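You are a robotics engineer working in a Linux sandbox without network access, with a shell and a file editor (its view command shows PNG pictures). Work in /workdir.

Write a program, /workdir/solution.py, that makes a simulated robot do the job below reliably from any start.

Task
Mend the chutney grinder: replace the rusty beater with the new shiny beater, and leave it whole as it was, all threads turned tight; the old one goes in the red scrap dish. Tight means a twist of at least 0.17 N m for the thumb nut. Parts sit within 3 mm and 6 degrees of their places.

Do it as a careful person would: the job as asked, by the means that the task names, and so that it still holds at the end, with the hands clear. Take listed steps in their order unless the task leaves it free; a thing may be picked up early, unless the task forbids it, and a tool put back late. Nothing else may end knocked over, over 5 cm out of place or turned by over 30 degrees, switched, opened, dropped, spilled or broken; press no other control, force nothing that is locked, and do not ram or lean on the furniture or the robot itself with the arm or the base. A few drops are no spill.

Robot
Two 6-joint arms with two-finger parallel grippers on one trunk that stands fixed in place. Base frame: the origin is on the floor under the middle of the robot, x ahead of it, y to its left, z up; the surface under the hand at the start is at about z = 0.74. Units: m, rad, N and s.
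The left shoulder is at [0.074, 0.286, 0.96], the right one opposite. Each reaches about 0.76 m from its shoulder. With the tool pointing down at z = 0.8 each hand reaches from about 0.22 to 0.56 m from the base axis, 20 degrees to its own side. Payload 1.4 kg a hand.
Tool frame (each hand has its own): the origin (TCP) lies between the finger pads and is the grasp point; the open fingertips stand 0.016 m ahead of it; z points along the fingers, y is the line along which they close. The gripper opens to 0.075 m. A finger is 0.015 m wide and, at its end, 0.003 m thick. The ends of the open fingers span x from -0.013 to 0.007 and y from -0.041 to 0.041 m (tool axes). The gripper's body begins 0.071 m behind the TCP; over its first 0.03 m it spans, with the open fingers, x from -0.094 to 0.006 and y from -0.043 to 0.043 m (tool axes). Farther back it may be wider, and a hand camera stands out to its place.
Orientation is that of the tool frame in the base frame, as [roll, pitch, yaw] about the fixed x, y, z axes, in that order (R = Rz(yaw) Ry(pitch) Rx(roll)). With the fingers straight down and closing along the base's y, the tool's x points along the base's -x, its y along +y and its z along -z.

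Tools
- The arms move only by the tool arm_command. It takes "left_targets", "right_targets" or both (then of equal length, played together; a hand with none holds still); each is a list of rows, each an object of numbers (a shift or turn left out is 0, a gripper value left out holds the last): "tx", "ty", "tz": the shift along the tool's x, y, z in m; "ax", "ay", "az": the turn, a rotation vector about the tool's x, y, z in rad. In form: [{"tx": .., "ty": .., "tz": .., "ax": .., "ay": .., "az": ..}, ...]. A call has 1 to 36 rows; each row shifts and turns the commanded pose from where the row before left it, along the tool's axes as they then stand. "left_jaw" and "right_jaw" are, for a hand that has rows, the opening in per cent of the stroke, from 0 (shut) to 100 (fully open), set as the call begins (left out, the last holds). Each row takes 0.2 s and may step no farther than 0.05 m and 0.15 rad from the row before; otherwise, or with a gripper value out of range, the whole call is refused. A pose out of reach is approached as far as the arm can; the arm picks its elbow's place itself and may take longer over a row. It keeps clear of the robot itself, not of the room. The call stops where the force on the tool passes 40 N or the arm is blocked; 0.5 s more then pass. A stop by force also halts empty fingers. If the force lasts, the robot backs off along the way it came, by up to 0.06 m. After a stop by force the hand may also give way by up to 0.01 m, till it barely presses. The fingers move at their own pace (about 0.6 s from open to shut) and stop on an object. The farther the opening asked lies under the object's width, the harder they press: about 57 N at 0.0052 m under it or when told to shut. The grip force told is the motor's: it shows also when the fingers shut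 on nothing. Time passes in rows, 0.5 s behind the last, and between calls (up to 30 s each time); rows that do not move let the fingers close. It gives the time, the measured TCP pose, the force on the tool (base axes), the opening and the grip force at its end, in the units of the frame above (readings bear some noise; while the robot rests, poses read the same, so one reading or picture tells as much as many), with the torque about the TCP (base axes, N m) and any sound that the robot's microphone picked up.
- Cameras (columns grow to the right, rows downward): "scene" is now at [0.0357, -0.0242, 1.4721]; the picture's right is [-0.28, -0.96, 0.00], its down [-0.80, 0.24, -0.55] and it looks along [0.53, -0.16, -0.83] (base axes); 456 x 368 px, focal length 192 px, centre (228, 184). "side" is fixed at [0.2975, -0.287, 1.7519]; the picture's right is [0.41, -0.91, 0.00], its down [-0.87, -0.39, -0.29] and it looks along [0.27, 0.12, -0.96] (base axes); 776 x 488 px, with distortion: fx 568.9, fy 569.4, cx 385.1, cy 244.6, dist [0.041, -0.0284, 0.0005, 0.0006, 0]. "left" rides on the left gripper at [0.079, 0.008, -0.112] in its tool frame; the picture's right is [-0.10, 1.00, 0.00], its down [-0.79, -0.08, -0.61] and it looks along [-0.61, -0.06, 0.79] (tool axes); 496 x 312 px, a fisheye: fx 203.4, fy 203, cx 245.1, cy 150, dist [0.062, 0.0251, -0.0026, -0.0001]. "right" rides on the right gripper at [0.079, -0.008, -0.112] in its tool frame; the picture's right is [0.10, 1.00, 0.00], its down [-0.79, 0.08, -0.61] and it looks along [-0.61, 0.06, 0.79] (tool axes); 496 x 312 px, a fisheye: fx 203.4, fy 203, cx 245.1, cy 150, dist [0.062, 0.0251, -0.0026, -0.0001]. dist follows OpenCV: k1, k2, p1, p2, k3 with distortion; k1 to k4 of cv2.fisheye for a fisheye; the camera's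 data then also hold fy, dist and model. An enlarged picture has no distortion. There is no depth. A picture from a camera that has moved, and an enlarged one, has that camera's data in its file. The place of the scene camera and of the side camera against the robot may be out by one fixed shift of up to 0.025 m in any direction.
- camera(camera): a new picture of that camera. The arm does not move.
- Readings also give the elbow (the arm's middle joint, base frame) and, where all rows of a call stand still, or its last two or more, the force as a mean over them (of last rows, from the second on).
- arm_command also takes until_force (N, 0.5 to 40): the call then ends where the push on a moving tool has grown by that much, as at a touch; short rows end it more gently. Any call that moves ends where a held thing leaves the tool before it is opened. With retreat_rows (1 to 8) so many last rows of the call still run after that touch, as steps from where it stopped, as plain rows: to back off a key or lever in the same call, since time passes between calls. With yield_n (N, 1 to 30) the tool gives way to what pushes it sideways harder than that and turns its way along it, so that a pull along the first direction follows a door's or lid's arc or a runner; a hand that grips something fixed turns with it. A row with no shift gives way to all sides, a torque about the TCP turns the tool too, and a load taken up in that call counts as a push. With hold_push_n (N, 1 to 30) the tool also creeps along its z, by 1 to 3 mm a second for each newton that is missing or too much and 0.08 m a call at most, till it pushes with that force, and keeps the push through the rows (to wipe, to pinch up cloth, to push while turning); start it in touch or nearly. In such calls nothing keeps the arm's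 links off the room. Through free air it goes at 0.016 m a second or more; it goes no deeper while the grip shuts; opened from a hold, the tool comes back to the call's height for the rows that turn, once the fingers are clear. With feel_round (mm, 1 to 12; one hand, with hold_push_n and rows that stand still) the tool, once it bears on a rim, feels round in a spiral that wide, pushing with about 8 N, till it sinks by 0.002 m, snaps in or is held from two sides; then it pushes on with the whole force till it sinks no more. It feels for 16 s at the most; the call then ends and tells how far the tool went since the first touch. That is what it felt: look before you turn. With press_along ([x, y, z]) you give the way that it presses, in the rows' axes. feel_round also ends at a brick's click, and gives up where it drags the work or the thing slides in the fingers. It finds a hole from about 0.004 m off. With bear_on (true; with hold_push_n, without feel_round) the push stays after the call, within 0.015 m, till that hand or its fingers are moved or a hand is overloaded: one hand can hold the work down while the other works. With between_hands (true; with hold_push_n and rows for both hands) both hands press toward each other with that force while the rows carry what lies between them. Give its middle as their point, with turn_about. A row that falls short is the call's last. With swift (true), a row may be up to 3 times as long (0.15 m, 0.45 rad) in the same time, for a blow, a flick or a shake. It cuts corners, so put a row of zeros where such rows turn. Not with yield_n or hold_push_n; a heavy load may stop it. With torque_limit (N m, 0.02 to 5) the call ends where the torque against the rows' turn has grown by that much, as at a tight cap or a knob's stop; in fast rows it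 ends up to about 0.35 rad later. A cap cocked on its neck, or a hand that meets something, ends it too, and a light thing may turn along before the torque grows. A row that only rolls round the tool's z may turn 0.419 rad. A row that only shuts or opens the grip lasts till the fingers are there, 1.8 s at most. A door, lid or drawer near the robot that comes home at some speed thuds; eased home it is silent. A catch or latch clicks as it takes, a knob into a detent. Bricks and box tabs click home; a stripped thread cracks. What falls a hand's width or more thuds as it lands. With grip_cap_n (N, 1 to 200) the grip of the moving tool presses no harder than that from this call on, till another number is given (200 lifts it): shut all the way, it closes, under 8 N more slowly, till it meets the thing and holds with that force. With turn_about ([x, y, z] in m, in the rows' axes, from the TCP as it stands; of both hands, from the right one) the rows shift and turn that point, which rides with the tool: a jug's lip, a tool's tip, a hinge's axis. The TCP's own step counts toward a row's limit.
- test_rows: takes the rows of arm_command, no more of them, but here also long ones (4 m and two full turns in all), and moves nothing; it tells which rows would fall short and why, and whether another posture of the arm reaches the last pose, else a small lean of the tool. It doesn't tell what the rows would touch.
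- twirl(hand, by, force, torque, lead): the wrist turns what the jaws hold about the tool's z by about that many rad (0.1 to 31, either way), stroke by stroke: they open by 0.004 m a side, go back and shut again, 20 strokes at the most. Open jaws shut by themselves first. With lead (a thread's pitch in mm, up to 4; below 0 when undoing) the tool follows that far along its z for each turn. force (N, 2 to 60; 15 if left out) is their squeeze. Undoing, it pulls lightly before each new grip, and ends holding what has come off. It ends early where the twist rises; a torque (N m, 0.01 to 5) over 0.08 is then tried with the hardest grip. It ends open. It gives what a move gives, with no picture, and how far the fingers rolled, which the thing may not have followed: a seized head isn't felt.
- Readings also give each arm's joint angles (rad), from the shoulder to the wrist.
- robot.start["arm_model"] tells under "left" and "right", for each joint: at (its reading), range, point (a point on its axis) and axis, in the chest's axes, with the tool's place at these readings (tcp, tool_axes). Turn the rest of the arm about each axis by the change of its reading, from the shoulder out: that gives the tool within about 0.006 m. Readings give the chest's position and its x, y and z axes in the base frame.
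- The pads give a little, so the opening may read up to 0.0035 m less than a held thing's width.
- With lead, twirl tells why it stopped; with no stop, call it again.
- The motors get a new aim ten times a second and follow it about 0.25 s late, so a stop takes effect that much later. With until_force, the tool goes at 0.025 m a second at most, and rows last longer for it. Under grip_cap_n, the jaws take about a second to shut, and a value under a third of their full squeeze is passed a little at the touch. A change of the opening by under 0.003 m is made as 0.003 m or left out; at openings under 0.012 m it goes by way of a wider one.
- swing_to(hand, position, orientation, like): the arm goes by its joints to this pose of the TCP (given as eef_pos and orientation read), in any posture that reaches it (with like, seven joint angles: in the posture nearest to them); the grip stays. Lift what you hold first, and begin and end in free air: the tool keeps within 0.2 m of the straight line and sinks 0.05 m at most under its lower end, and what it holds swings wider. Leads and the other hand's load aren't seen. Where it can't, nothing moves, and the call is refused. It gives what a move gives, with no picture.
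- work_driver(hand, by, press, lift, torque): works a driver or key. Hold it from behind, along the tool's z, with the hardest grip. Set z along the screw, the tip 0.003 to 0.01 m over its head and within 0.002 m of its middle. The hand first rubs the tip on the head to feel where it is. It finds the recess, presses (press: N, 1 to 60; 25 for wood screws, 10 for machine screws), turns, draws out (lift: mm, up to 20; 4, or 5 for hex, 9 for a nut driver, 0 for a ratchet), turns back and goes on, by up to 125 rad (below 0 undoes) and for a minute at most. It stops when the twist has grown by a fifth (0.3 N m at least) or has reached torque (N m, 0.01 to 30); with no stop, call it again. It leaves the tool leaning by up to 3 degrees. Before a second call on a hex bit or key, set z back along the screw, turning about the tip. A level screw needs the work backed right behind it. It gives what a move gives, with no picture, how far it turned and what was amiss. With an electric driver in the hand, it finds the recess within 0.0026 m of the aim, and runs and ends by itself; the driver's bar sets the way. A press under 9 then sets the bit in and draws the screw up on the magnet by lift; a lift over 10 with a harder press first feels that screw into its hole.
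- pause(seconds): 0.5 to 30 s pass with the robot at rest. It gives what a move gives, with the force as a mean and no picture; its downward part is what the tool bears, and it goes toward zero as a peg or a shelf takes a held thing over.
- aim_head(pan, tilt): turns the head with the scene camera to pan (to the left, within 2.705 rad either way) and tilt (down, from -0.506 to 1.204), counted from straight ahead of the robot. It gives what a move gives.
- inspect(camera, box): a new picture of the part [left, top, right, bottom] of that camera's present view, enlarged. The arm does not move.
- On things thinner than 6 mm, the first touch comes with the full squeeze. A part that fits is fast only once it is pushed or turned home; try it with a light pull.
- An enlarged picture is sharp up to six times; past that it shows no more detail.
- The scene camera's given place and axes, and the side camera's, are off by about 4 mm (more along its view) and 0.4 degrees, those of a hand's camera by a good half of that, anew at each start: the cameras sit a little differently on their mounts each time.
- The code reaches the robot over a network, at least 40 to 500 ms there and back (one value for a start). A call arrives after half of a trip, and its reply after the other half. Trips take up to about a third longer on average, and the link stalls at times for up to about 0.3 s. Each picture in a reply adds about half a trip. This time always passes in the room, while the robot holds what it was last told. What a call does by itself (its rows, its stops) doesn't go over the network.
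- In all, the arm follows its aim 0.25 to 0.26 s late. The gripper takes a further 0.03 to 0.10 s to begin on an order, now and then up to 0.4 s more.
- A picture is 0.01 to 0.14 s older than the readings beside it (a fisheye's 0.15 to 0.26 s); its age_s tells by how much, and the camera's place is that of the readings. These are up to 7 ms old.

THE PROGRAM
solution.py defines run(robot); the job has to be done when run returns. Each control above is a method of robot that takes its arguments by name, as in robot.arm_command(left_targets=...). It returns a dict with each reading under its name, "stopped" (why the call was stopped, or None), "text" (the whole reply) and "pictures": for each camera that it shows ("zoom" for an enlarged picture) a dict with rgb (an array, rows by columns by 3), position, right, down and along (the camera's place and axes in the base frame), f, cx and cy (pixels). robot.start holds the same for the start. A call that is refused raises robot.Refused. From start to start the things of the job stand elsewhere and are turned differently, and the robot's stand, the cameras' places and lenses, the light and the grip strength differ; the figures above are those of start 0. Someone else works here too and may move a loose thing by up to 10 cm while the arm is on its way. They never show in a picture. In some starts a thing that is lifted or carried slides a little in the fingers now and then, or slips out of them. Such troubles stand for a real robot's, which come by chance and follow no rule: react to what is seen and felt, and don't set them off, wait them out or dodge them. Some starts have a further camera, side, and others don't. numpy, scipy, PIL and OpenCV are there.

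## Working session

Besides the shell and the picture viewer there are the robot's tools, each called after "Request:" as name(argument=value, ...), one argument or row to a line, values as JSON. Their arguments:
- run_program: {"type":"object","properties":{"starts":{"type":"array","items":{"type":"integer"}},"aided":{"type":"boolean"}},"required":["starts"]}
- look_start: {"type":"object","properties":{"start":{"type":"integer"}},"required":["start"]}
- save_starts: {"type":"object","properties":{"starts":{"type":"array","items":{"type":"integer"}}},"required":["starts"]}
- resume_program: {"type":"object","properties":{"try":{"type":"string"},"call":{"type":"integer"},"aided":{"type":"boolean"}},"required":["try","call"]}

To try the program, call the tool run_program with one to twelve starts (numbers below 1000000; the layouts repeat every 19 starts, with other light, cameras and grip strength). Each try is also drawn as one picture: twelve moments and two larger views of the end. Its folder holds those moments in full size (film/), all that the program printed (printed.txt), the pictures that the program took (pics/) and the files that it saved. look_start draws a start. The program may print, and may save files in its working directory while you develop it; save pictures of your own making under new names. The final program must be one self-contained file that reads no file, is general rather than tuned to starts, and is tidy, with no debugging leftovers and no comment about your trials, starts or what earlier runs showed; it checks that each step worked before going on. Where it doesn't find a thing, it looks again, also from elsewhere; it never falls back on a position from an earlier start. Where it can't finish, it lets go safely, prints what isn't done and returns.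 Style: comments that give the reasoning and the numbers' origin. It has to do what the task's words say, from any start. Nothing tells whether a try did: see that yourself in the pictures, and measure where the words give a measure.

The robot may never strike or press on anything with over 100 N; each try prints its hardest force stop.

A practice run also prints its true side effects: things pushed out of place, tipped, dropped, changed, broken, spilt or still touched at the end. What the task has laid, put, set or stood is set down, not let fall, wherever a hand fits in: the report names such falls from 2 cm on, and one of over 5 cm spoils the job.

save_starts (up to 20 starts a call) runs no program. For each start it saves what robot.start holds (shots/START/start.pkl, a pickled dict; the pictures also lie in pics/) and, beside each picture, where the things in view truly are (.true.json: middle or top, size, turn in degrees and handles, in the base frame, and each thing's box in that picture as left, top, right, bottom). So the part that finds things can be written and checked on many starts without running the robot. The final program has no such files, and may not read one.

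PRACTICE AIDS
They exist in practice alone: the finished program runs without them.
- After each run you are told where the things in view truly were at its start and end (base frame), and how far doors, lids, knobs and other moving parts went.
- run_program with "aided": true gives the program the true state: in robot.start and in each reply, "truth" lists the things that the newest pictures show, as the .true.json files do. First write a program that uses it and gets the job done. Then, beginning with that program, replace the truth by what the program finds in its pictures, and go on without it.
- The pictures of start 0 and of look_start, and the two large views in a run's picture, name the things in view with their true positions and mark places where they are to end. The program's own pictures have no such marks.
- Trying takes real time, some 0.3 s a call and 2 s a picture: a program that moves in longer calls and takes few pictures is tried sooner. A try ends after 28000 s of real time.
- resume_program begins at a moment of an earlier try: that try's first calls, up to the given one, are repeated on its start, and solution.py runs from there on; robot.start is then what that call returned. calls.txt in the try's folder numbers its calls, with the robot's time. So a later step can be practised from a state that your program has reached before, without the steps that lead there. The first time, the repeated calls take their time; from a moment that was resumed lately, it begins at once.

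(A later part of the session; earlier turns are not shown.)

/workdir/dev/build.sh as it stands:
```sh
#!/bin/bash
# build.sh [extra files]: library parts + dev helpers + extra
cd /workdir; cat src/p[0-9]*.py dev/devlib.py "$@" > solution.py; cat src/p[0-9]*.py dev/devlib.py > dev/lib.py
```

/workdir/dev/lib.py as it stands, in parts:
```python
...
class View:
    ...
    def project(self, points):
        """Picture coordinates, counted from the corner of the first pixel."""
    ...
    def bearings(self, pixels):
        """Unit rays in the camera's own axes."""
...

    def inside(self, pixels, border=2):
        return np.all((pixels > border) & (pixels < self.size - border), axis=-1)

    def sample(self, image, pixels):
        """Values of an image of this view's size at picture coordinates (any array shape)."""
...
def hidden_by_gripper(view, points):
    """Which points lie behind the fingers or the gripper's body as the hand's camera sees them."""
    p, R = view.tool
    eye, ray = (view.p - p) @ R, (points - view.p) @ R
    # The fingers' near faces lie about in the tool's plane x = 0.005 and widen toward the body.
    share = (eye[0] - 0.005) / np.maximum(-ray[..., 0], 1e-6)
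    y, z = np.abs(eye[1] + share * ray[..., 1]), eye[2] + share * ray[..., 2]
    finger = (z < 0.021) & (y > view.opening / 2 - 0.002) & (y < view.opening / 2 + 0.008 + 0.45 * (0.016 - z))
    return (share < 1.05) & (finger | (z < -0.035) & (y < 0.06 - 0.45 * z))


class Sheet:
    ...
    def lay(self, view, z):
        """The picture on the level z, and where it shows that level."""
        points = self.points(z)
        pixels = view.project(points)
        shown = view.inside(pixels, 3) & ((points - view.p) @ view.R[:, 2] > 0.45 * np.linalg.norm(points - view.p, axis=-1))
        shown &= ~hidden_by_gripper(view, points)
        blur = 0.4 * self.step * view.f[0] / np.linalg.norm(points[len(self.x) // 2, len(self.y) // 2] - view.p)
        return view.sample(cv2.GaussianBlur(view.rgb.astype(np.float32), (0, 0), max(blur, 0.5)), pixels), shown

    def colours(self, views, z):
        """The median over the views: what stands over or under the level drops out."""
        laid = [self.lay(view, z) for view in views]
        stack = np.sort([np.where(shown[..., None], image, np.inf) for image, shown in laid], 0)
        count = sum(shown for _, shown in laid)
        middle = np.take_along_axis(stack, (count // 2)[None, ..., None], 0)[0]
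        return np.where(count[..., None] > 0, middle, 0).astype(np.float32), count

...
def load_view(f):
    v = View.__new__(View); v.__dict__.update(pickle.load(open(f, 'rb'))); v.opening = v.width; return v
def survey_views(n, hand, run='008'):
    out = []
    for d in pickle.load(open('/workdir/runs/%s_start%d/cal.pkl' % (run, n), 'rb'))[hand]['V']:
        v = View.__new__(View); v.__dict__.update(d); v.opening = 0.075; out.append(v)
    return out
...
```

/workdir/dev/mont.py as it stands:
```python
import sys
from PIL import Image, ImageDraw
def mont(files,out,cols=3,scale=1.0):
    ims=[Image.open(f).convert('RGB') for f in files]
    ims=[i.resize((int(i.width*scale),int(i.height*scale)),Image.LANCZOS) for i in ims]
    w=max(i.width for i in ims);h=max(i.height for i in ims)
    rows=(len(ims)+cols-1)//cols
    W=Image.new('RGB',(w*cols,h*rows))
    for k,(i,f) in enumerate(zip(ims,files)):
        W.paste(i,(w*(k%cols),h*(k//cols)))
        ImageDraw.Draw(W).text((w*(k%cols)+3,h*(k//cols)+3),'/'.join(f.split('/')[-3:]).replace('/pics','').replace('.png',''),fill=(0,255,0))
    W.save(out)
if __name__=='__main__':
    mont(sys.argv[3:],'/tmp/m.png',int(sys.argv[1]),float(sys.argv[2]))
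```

View /tmp/m.png

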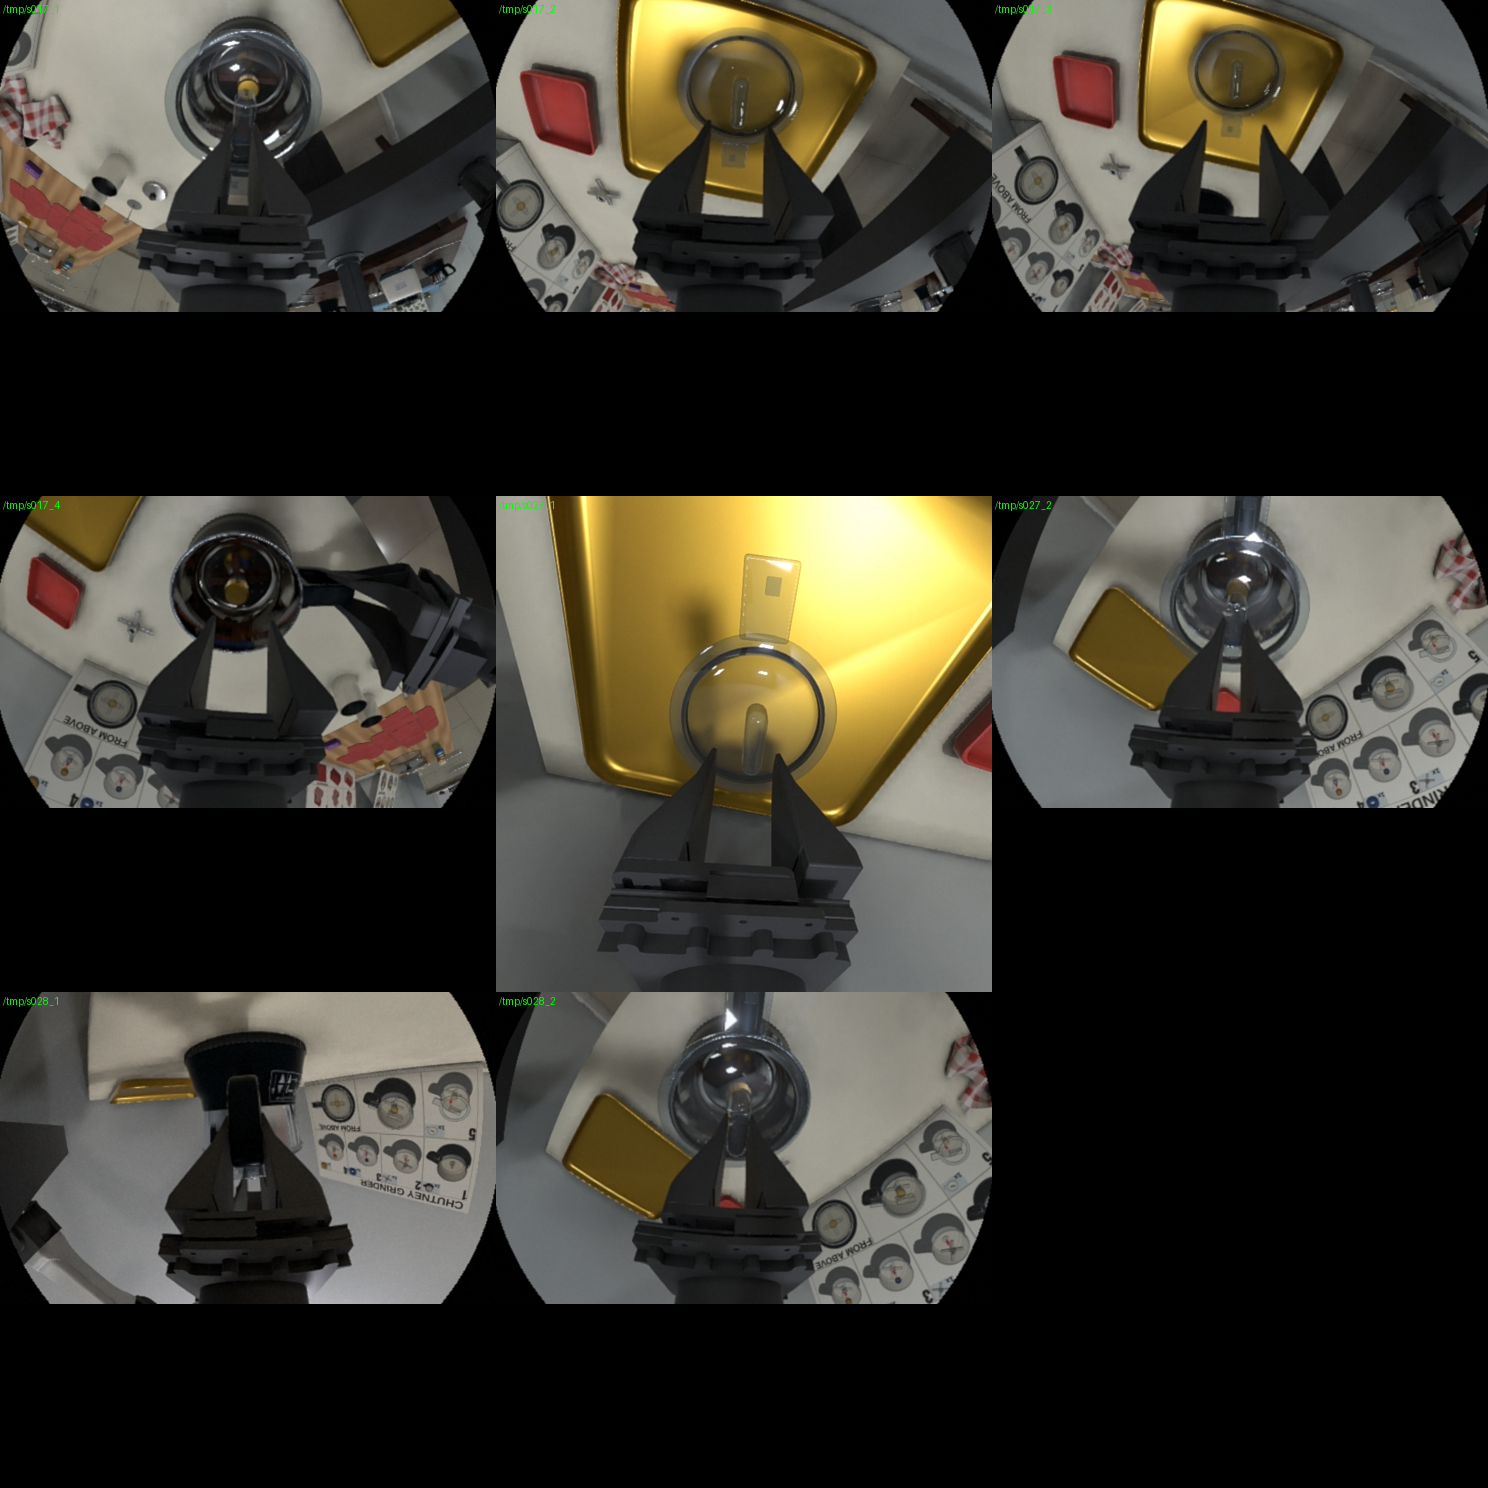

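View /tmp/m1.png

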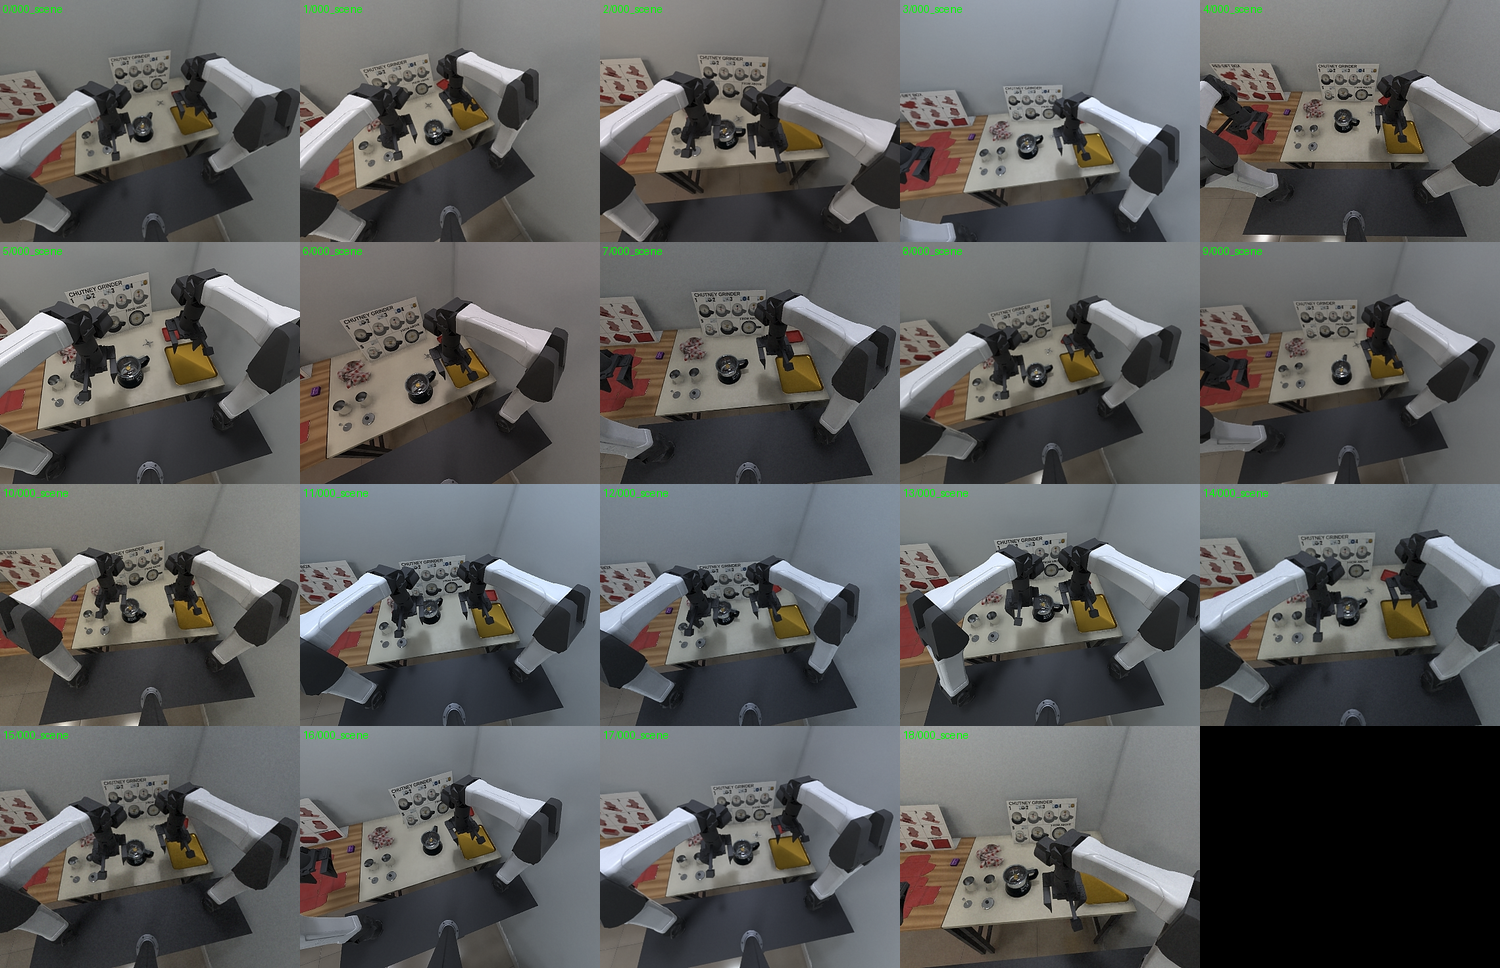

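```bash
cd /workdir && cat > src/p4_sight.py <<'E'
# ---------------------------------------------------------------- finding things by their edges

def blocked(eye, points, solid):
    """Whether a convex solid (rows of normal and offset, normal . x <= offset) hides each point."""
    start = solid[:, 3] - solid[:, :3] @ eye
    closing = (points - eye) @ solid[:, :3].T
    share = start / np.where(np.abs(closing) < 1e-12, 1e-12, closing)
    enters = np.where(closing < 0, share, 0).max(-1)
    leaves = np.where(closing >= 0, share, 1).min(-1)
    return enters < leaves


def hidden_by_gripper(view, points):
    """Which points lie behind the fingers or the gripper's body as the hand's camera sees them."""
    p, R = view.tool
    eye, points, gap = (view.p - p) @ R, (points - p) @ R, view.opening / 2
    # A finger is a wedge: straight on the camera's side, flaring at 45 degrees on the far side and
    # by about 0.45 outward. The faces lie 1.5 mm outside the true ones.
    hidden = blocked(eye, points, np.array([[0, 0, 1, -0.045], [1, 0, 0, 0.016], [-1, 0, 0, 0.1],
                                            [0, 1, 0, 0.07], [0, -1, 0, 0.07]]))
    for s in (1, -1):
        hidden |= blocked(eye, points, np.array([[0, 0, 1, 0.0175], [1, 0, 0.03, 0.008], [-1, 0, 1, 0.023],
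                                                 [0, -s, 0, 0.0012 - gap], [0, s, 0.45, gap + 0.0125]]))
    return hidden


def edge_field(image, blur):
    """Edges as complex numbers of twice their normal's angle, about 1 on a clean edge of any contrast."""
    image = cv2.GaussianBlur(np.log(image + 25.0, dtype=np.float32), (0, 0), blur)
    slope = (cv2.Sobel(image, -1, 1, 0, scale=0.125) + 1j * cv2.Sobel(image, -1, 0, 1, scale=0.125)) * blur
    energy = (np.abs(slope) ** 2).sum(-1)
    # Dividing by the energy round about keeps each edge's peak and plays down busy reflections;
    # 0.015 is about the slope that the cameras' grain makes.
    return (slope ** 2).sum(-1) / (0.5 * energy + cv2.GaussianBlur(energy, (0, 0), 2.5 * blur) + 0.015 ** 2)


class Sheet:
    """A level piece of the room, as pictures look when they are laid flat on it (rows y, columns x)."""

    def __init__(self, low, high, step):
        self.step = step
        self.x, self.y = (np.arange(a, b + step / 2, step) for a, b in zip(low[:2], high[:2]))

    def points(self, z):
        return np.stack(np.broadcast_arrays(self.x[None, :], self.y[:, None], z), -1)

    def lay(self, view, z):
        """The picture on the level z, and where it shows that level."""
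        points = self.points(z)
        pixels = view.project(points)
        shown = view.shows(points, pixels)
        distance = np.linalg.norm(points[shown] - view.p, axis=-1).mean() if shown.any() else 1.0
        blur = max(0.35 * self.step * view.f[0] / distance, 0.4)
        return view.sample(cv2.GaussianBlur(view.rgb.astype(np.float32), (0, 0), blur), pixels), shown

    def colours(self, views, z):
        """The median over the views: what stands over or under the level drops out."""
        laid = [self.lay(view, z) for view in views]
        stack = np.sort([np.where(shown[..., None], image, np.inf) for image, shown in laid], 0)
        count = sum(shown for _, shown in laid)
        middle = np.take_along_axis(stack, (count // 2)[None, ..., None], 0)[0]
        return np.where(count[..., None] > 0, middle, 0).astype(np.float32)

    def edges(self, views, z):
        """The views' mean edge field on the level z; near views count most."""
        total, weights = 0, 0
        for view in views:
            image, shown = self.lay(view, z)
            sharpness = (view.f[0] * self.step / np.linalg.norm(self.points(z) - view.p, axis=-1)) ** 2
            weight = ndimage.binary_erosion(shown, iterations=2) * np.minimum(sharpness, 2)
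            total, weights = total + weight * edge_field(image, 1.0), weights + weight
        return (total / (weights + 0.15 * np.max(weights) + 1e-6)).astype(np.complex64)


E
python3 - <<'E'
import re
s=open('/workdir/src/p1_geom.py').read()
s=s.replace('''    def inside(self, pixels, border=2):
        return np.all((pixels > border) & (pixels < self.size - border), axis=-1)
''','''    def shows(self, points, pixels):
        """Which of the points, projected to these pixels, are in the picture and not behind the hand."""
        sight = points - self.p
        shown = np.all((pixels > 3) & (pixels < self.size - 3), axis=-1)
        shown &= sight @ self.R[:, 2] > 0.45 * np.linalg.norm(sight, axis=-1)     # the fisheye's circle
        shown[shown] = ~hidden_by_gripper(self, points[shown])
        return shown
''')
open('/workdir/src/p1_geom.py','w').write(s)
E
dev/build.sh; cat > /tmp/a.py <<'E'
import sys; sys.path.insert(0,'dev')
from lib import *
from PIL import Image
from mont import mont
fs=[]
for r,n in (('032_start18',3),('032_start18',7),('032_start18',8),('020_start5',7),('020_start5',11),('020_start5',2)):
    v=load_view('runs/%s/views/%03d.pkl'%(r,n))
    H,W=v.rgb.shape[:2]
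    px=np.stack(np.meshgrid(np.arange(W)+.5,np.arange(H)+.5),-1)
    P=v.p+0.5*v.bearings(px)@v.R.T
    m=v.shows(P,px).astype(np.uint8)
    im=np.clip(v.rgb.astype(float)*1.6,0,255).astype(np.uint8); im[(m-cv2.erode(m,np.ones((3,3))))>0]=(0,255,0)
    f='/tmp/s%s_%d.png'%(r,n); Image.fromarray(im).save(f); fs.append(f)
mont(fs,'/tmp/m.png',3,1.0)
fs=[]
for n in (5,13,18):
    V=survey_views(n,'right')
    S=Sheet((0.25,-0.6),(0.8,0.25),0.002)
    t=time.time()
    for z in (0.752,0.85):
        E=S.edges(V,z); f='/tmp/e%d_%g.png'%(n,z); Image.fromarray(np.clip(np.abs(E)*400,0,255).astype(np.uint8)[::-1]).save(f); fs.append(f)
    print(time.time()-t)
mont(fs,'/tmp/m1.png',6,1.0)
E
python3 /tmp/a.py
```

```text
1.8643245697021484
1.7559924125671387
1.7857134342193604
```

View /tmp/m.png

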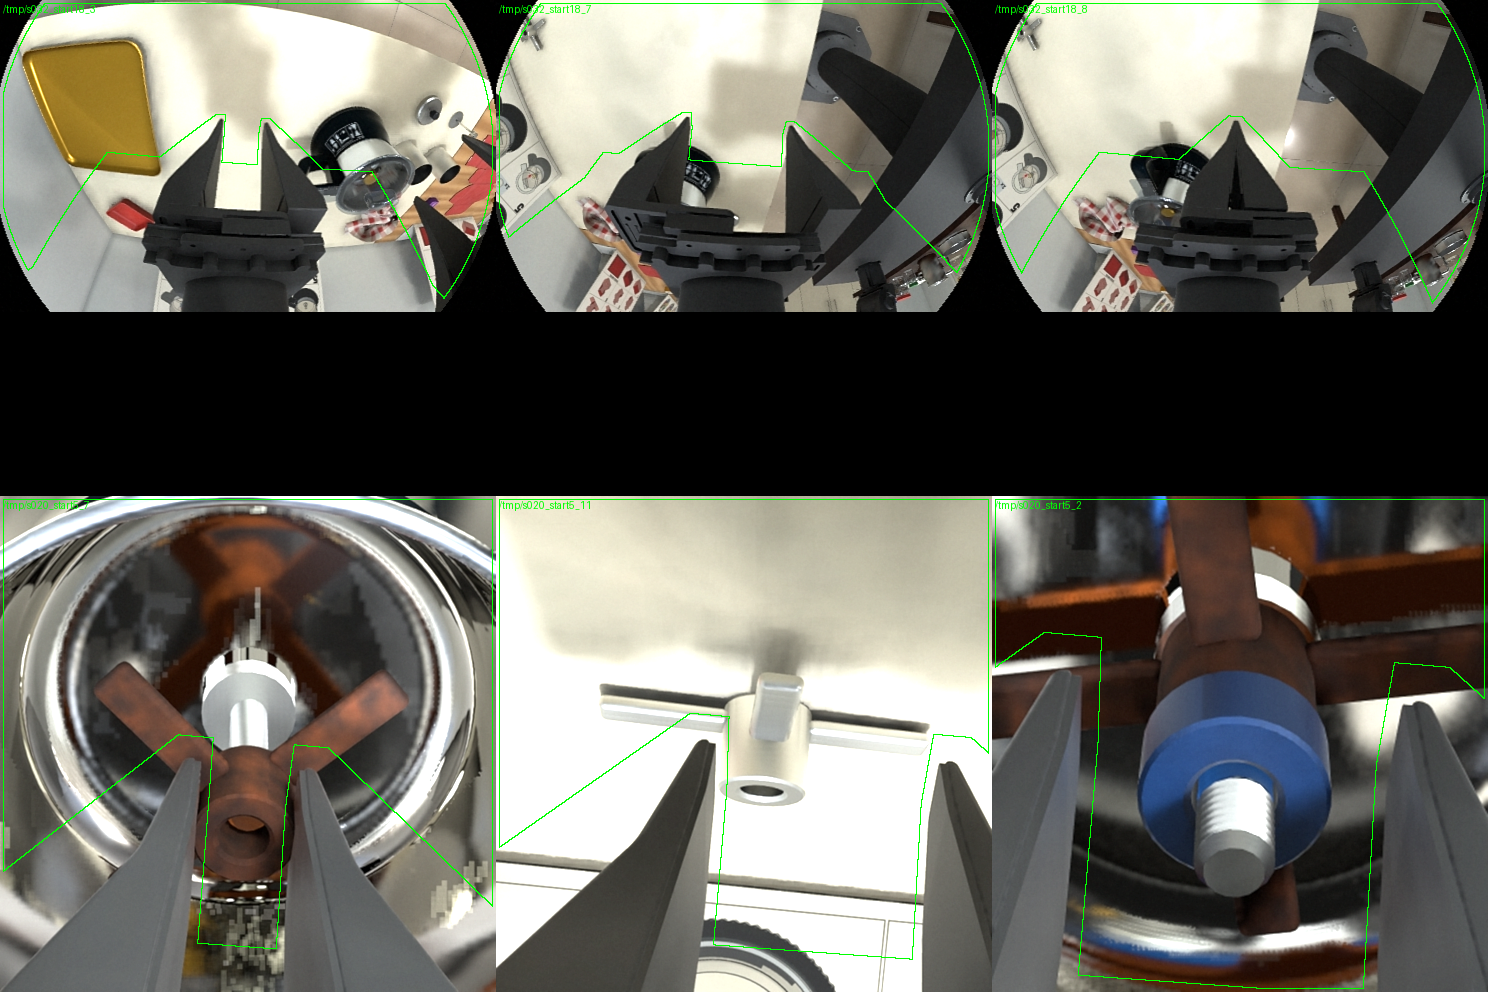

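View /tmp/m1.png

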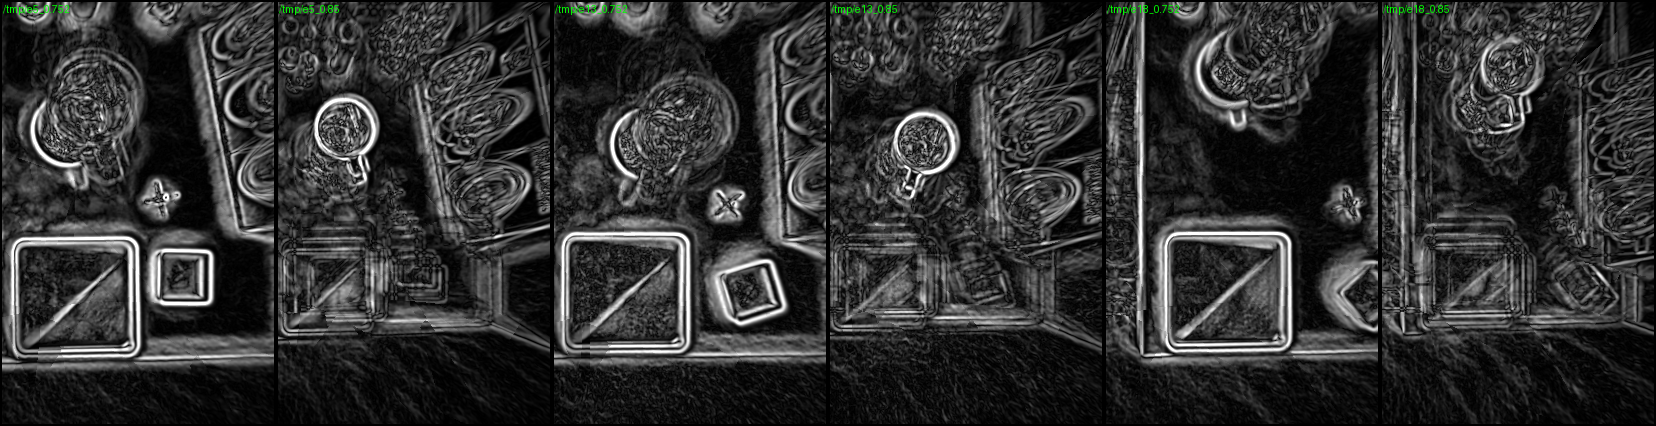

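```bash
cd /workdir && python3 - <<'E'
s=open('src/p4_sight.py').read()
a=s.index('    # A finger is a wedge'); b=s.index('    return hidden')
s=s[:a]+'''    # A finger is a wedge, straight on the camera's side and flaring at 45 degrees on the far side;
    # it thickens slowly at first, then fast. The faces lie about 1 mm outside the true ones.
    hidden = blocked(eye, points, np.array([[0, 0, 1, -0.06], [1, 0, 0, 0.012], [-1, 0, 0, 0.07],
                                            [0, 1, 0, 0.048], [0, -1, 0, 0.048]]))
    for s in (1, -1):
        wedge = [[0, 0, 1, 0.0165], [1, 0, 0, 0.0065], [-1, 0, 1, 0.021], [0, -s, 0, 0.0003 - gap]]
        hidden |= blocked(eye, points, np.array(wedge + [[0, s, 0.2, gap + 0.0072]]))
        hidden |= blocked(eye, points, np.array(wedge + [[0, s, 0.52, gap + 0.004], [0, s, 0, gap + 0.027]]))
'''+s[b:]
open('src/p4_sight.py','w').write(s)
E
dev/build.sh; sed -i '/^fs=\[\]$/{x;s/^/x/;/^xx$/{x;s/.*/sys.exit()/;b};x}' /tmp/a.py; python3 /tmp/a.py
```

```text
(no output)
```

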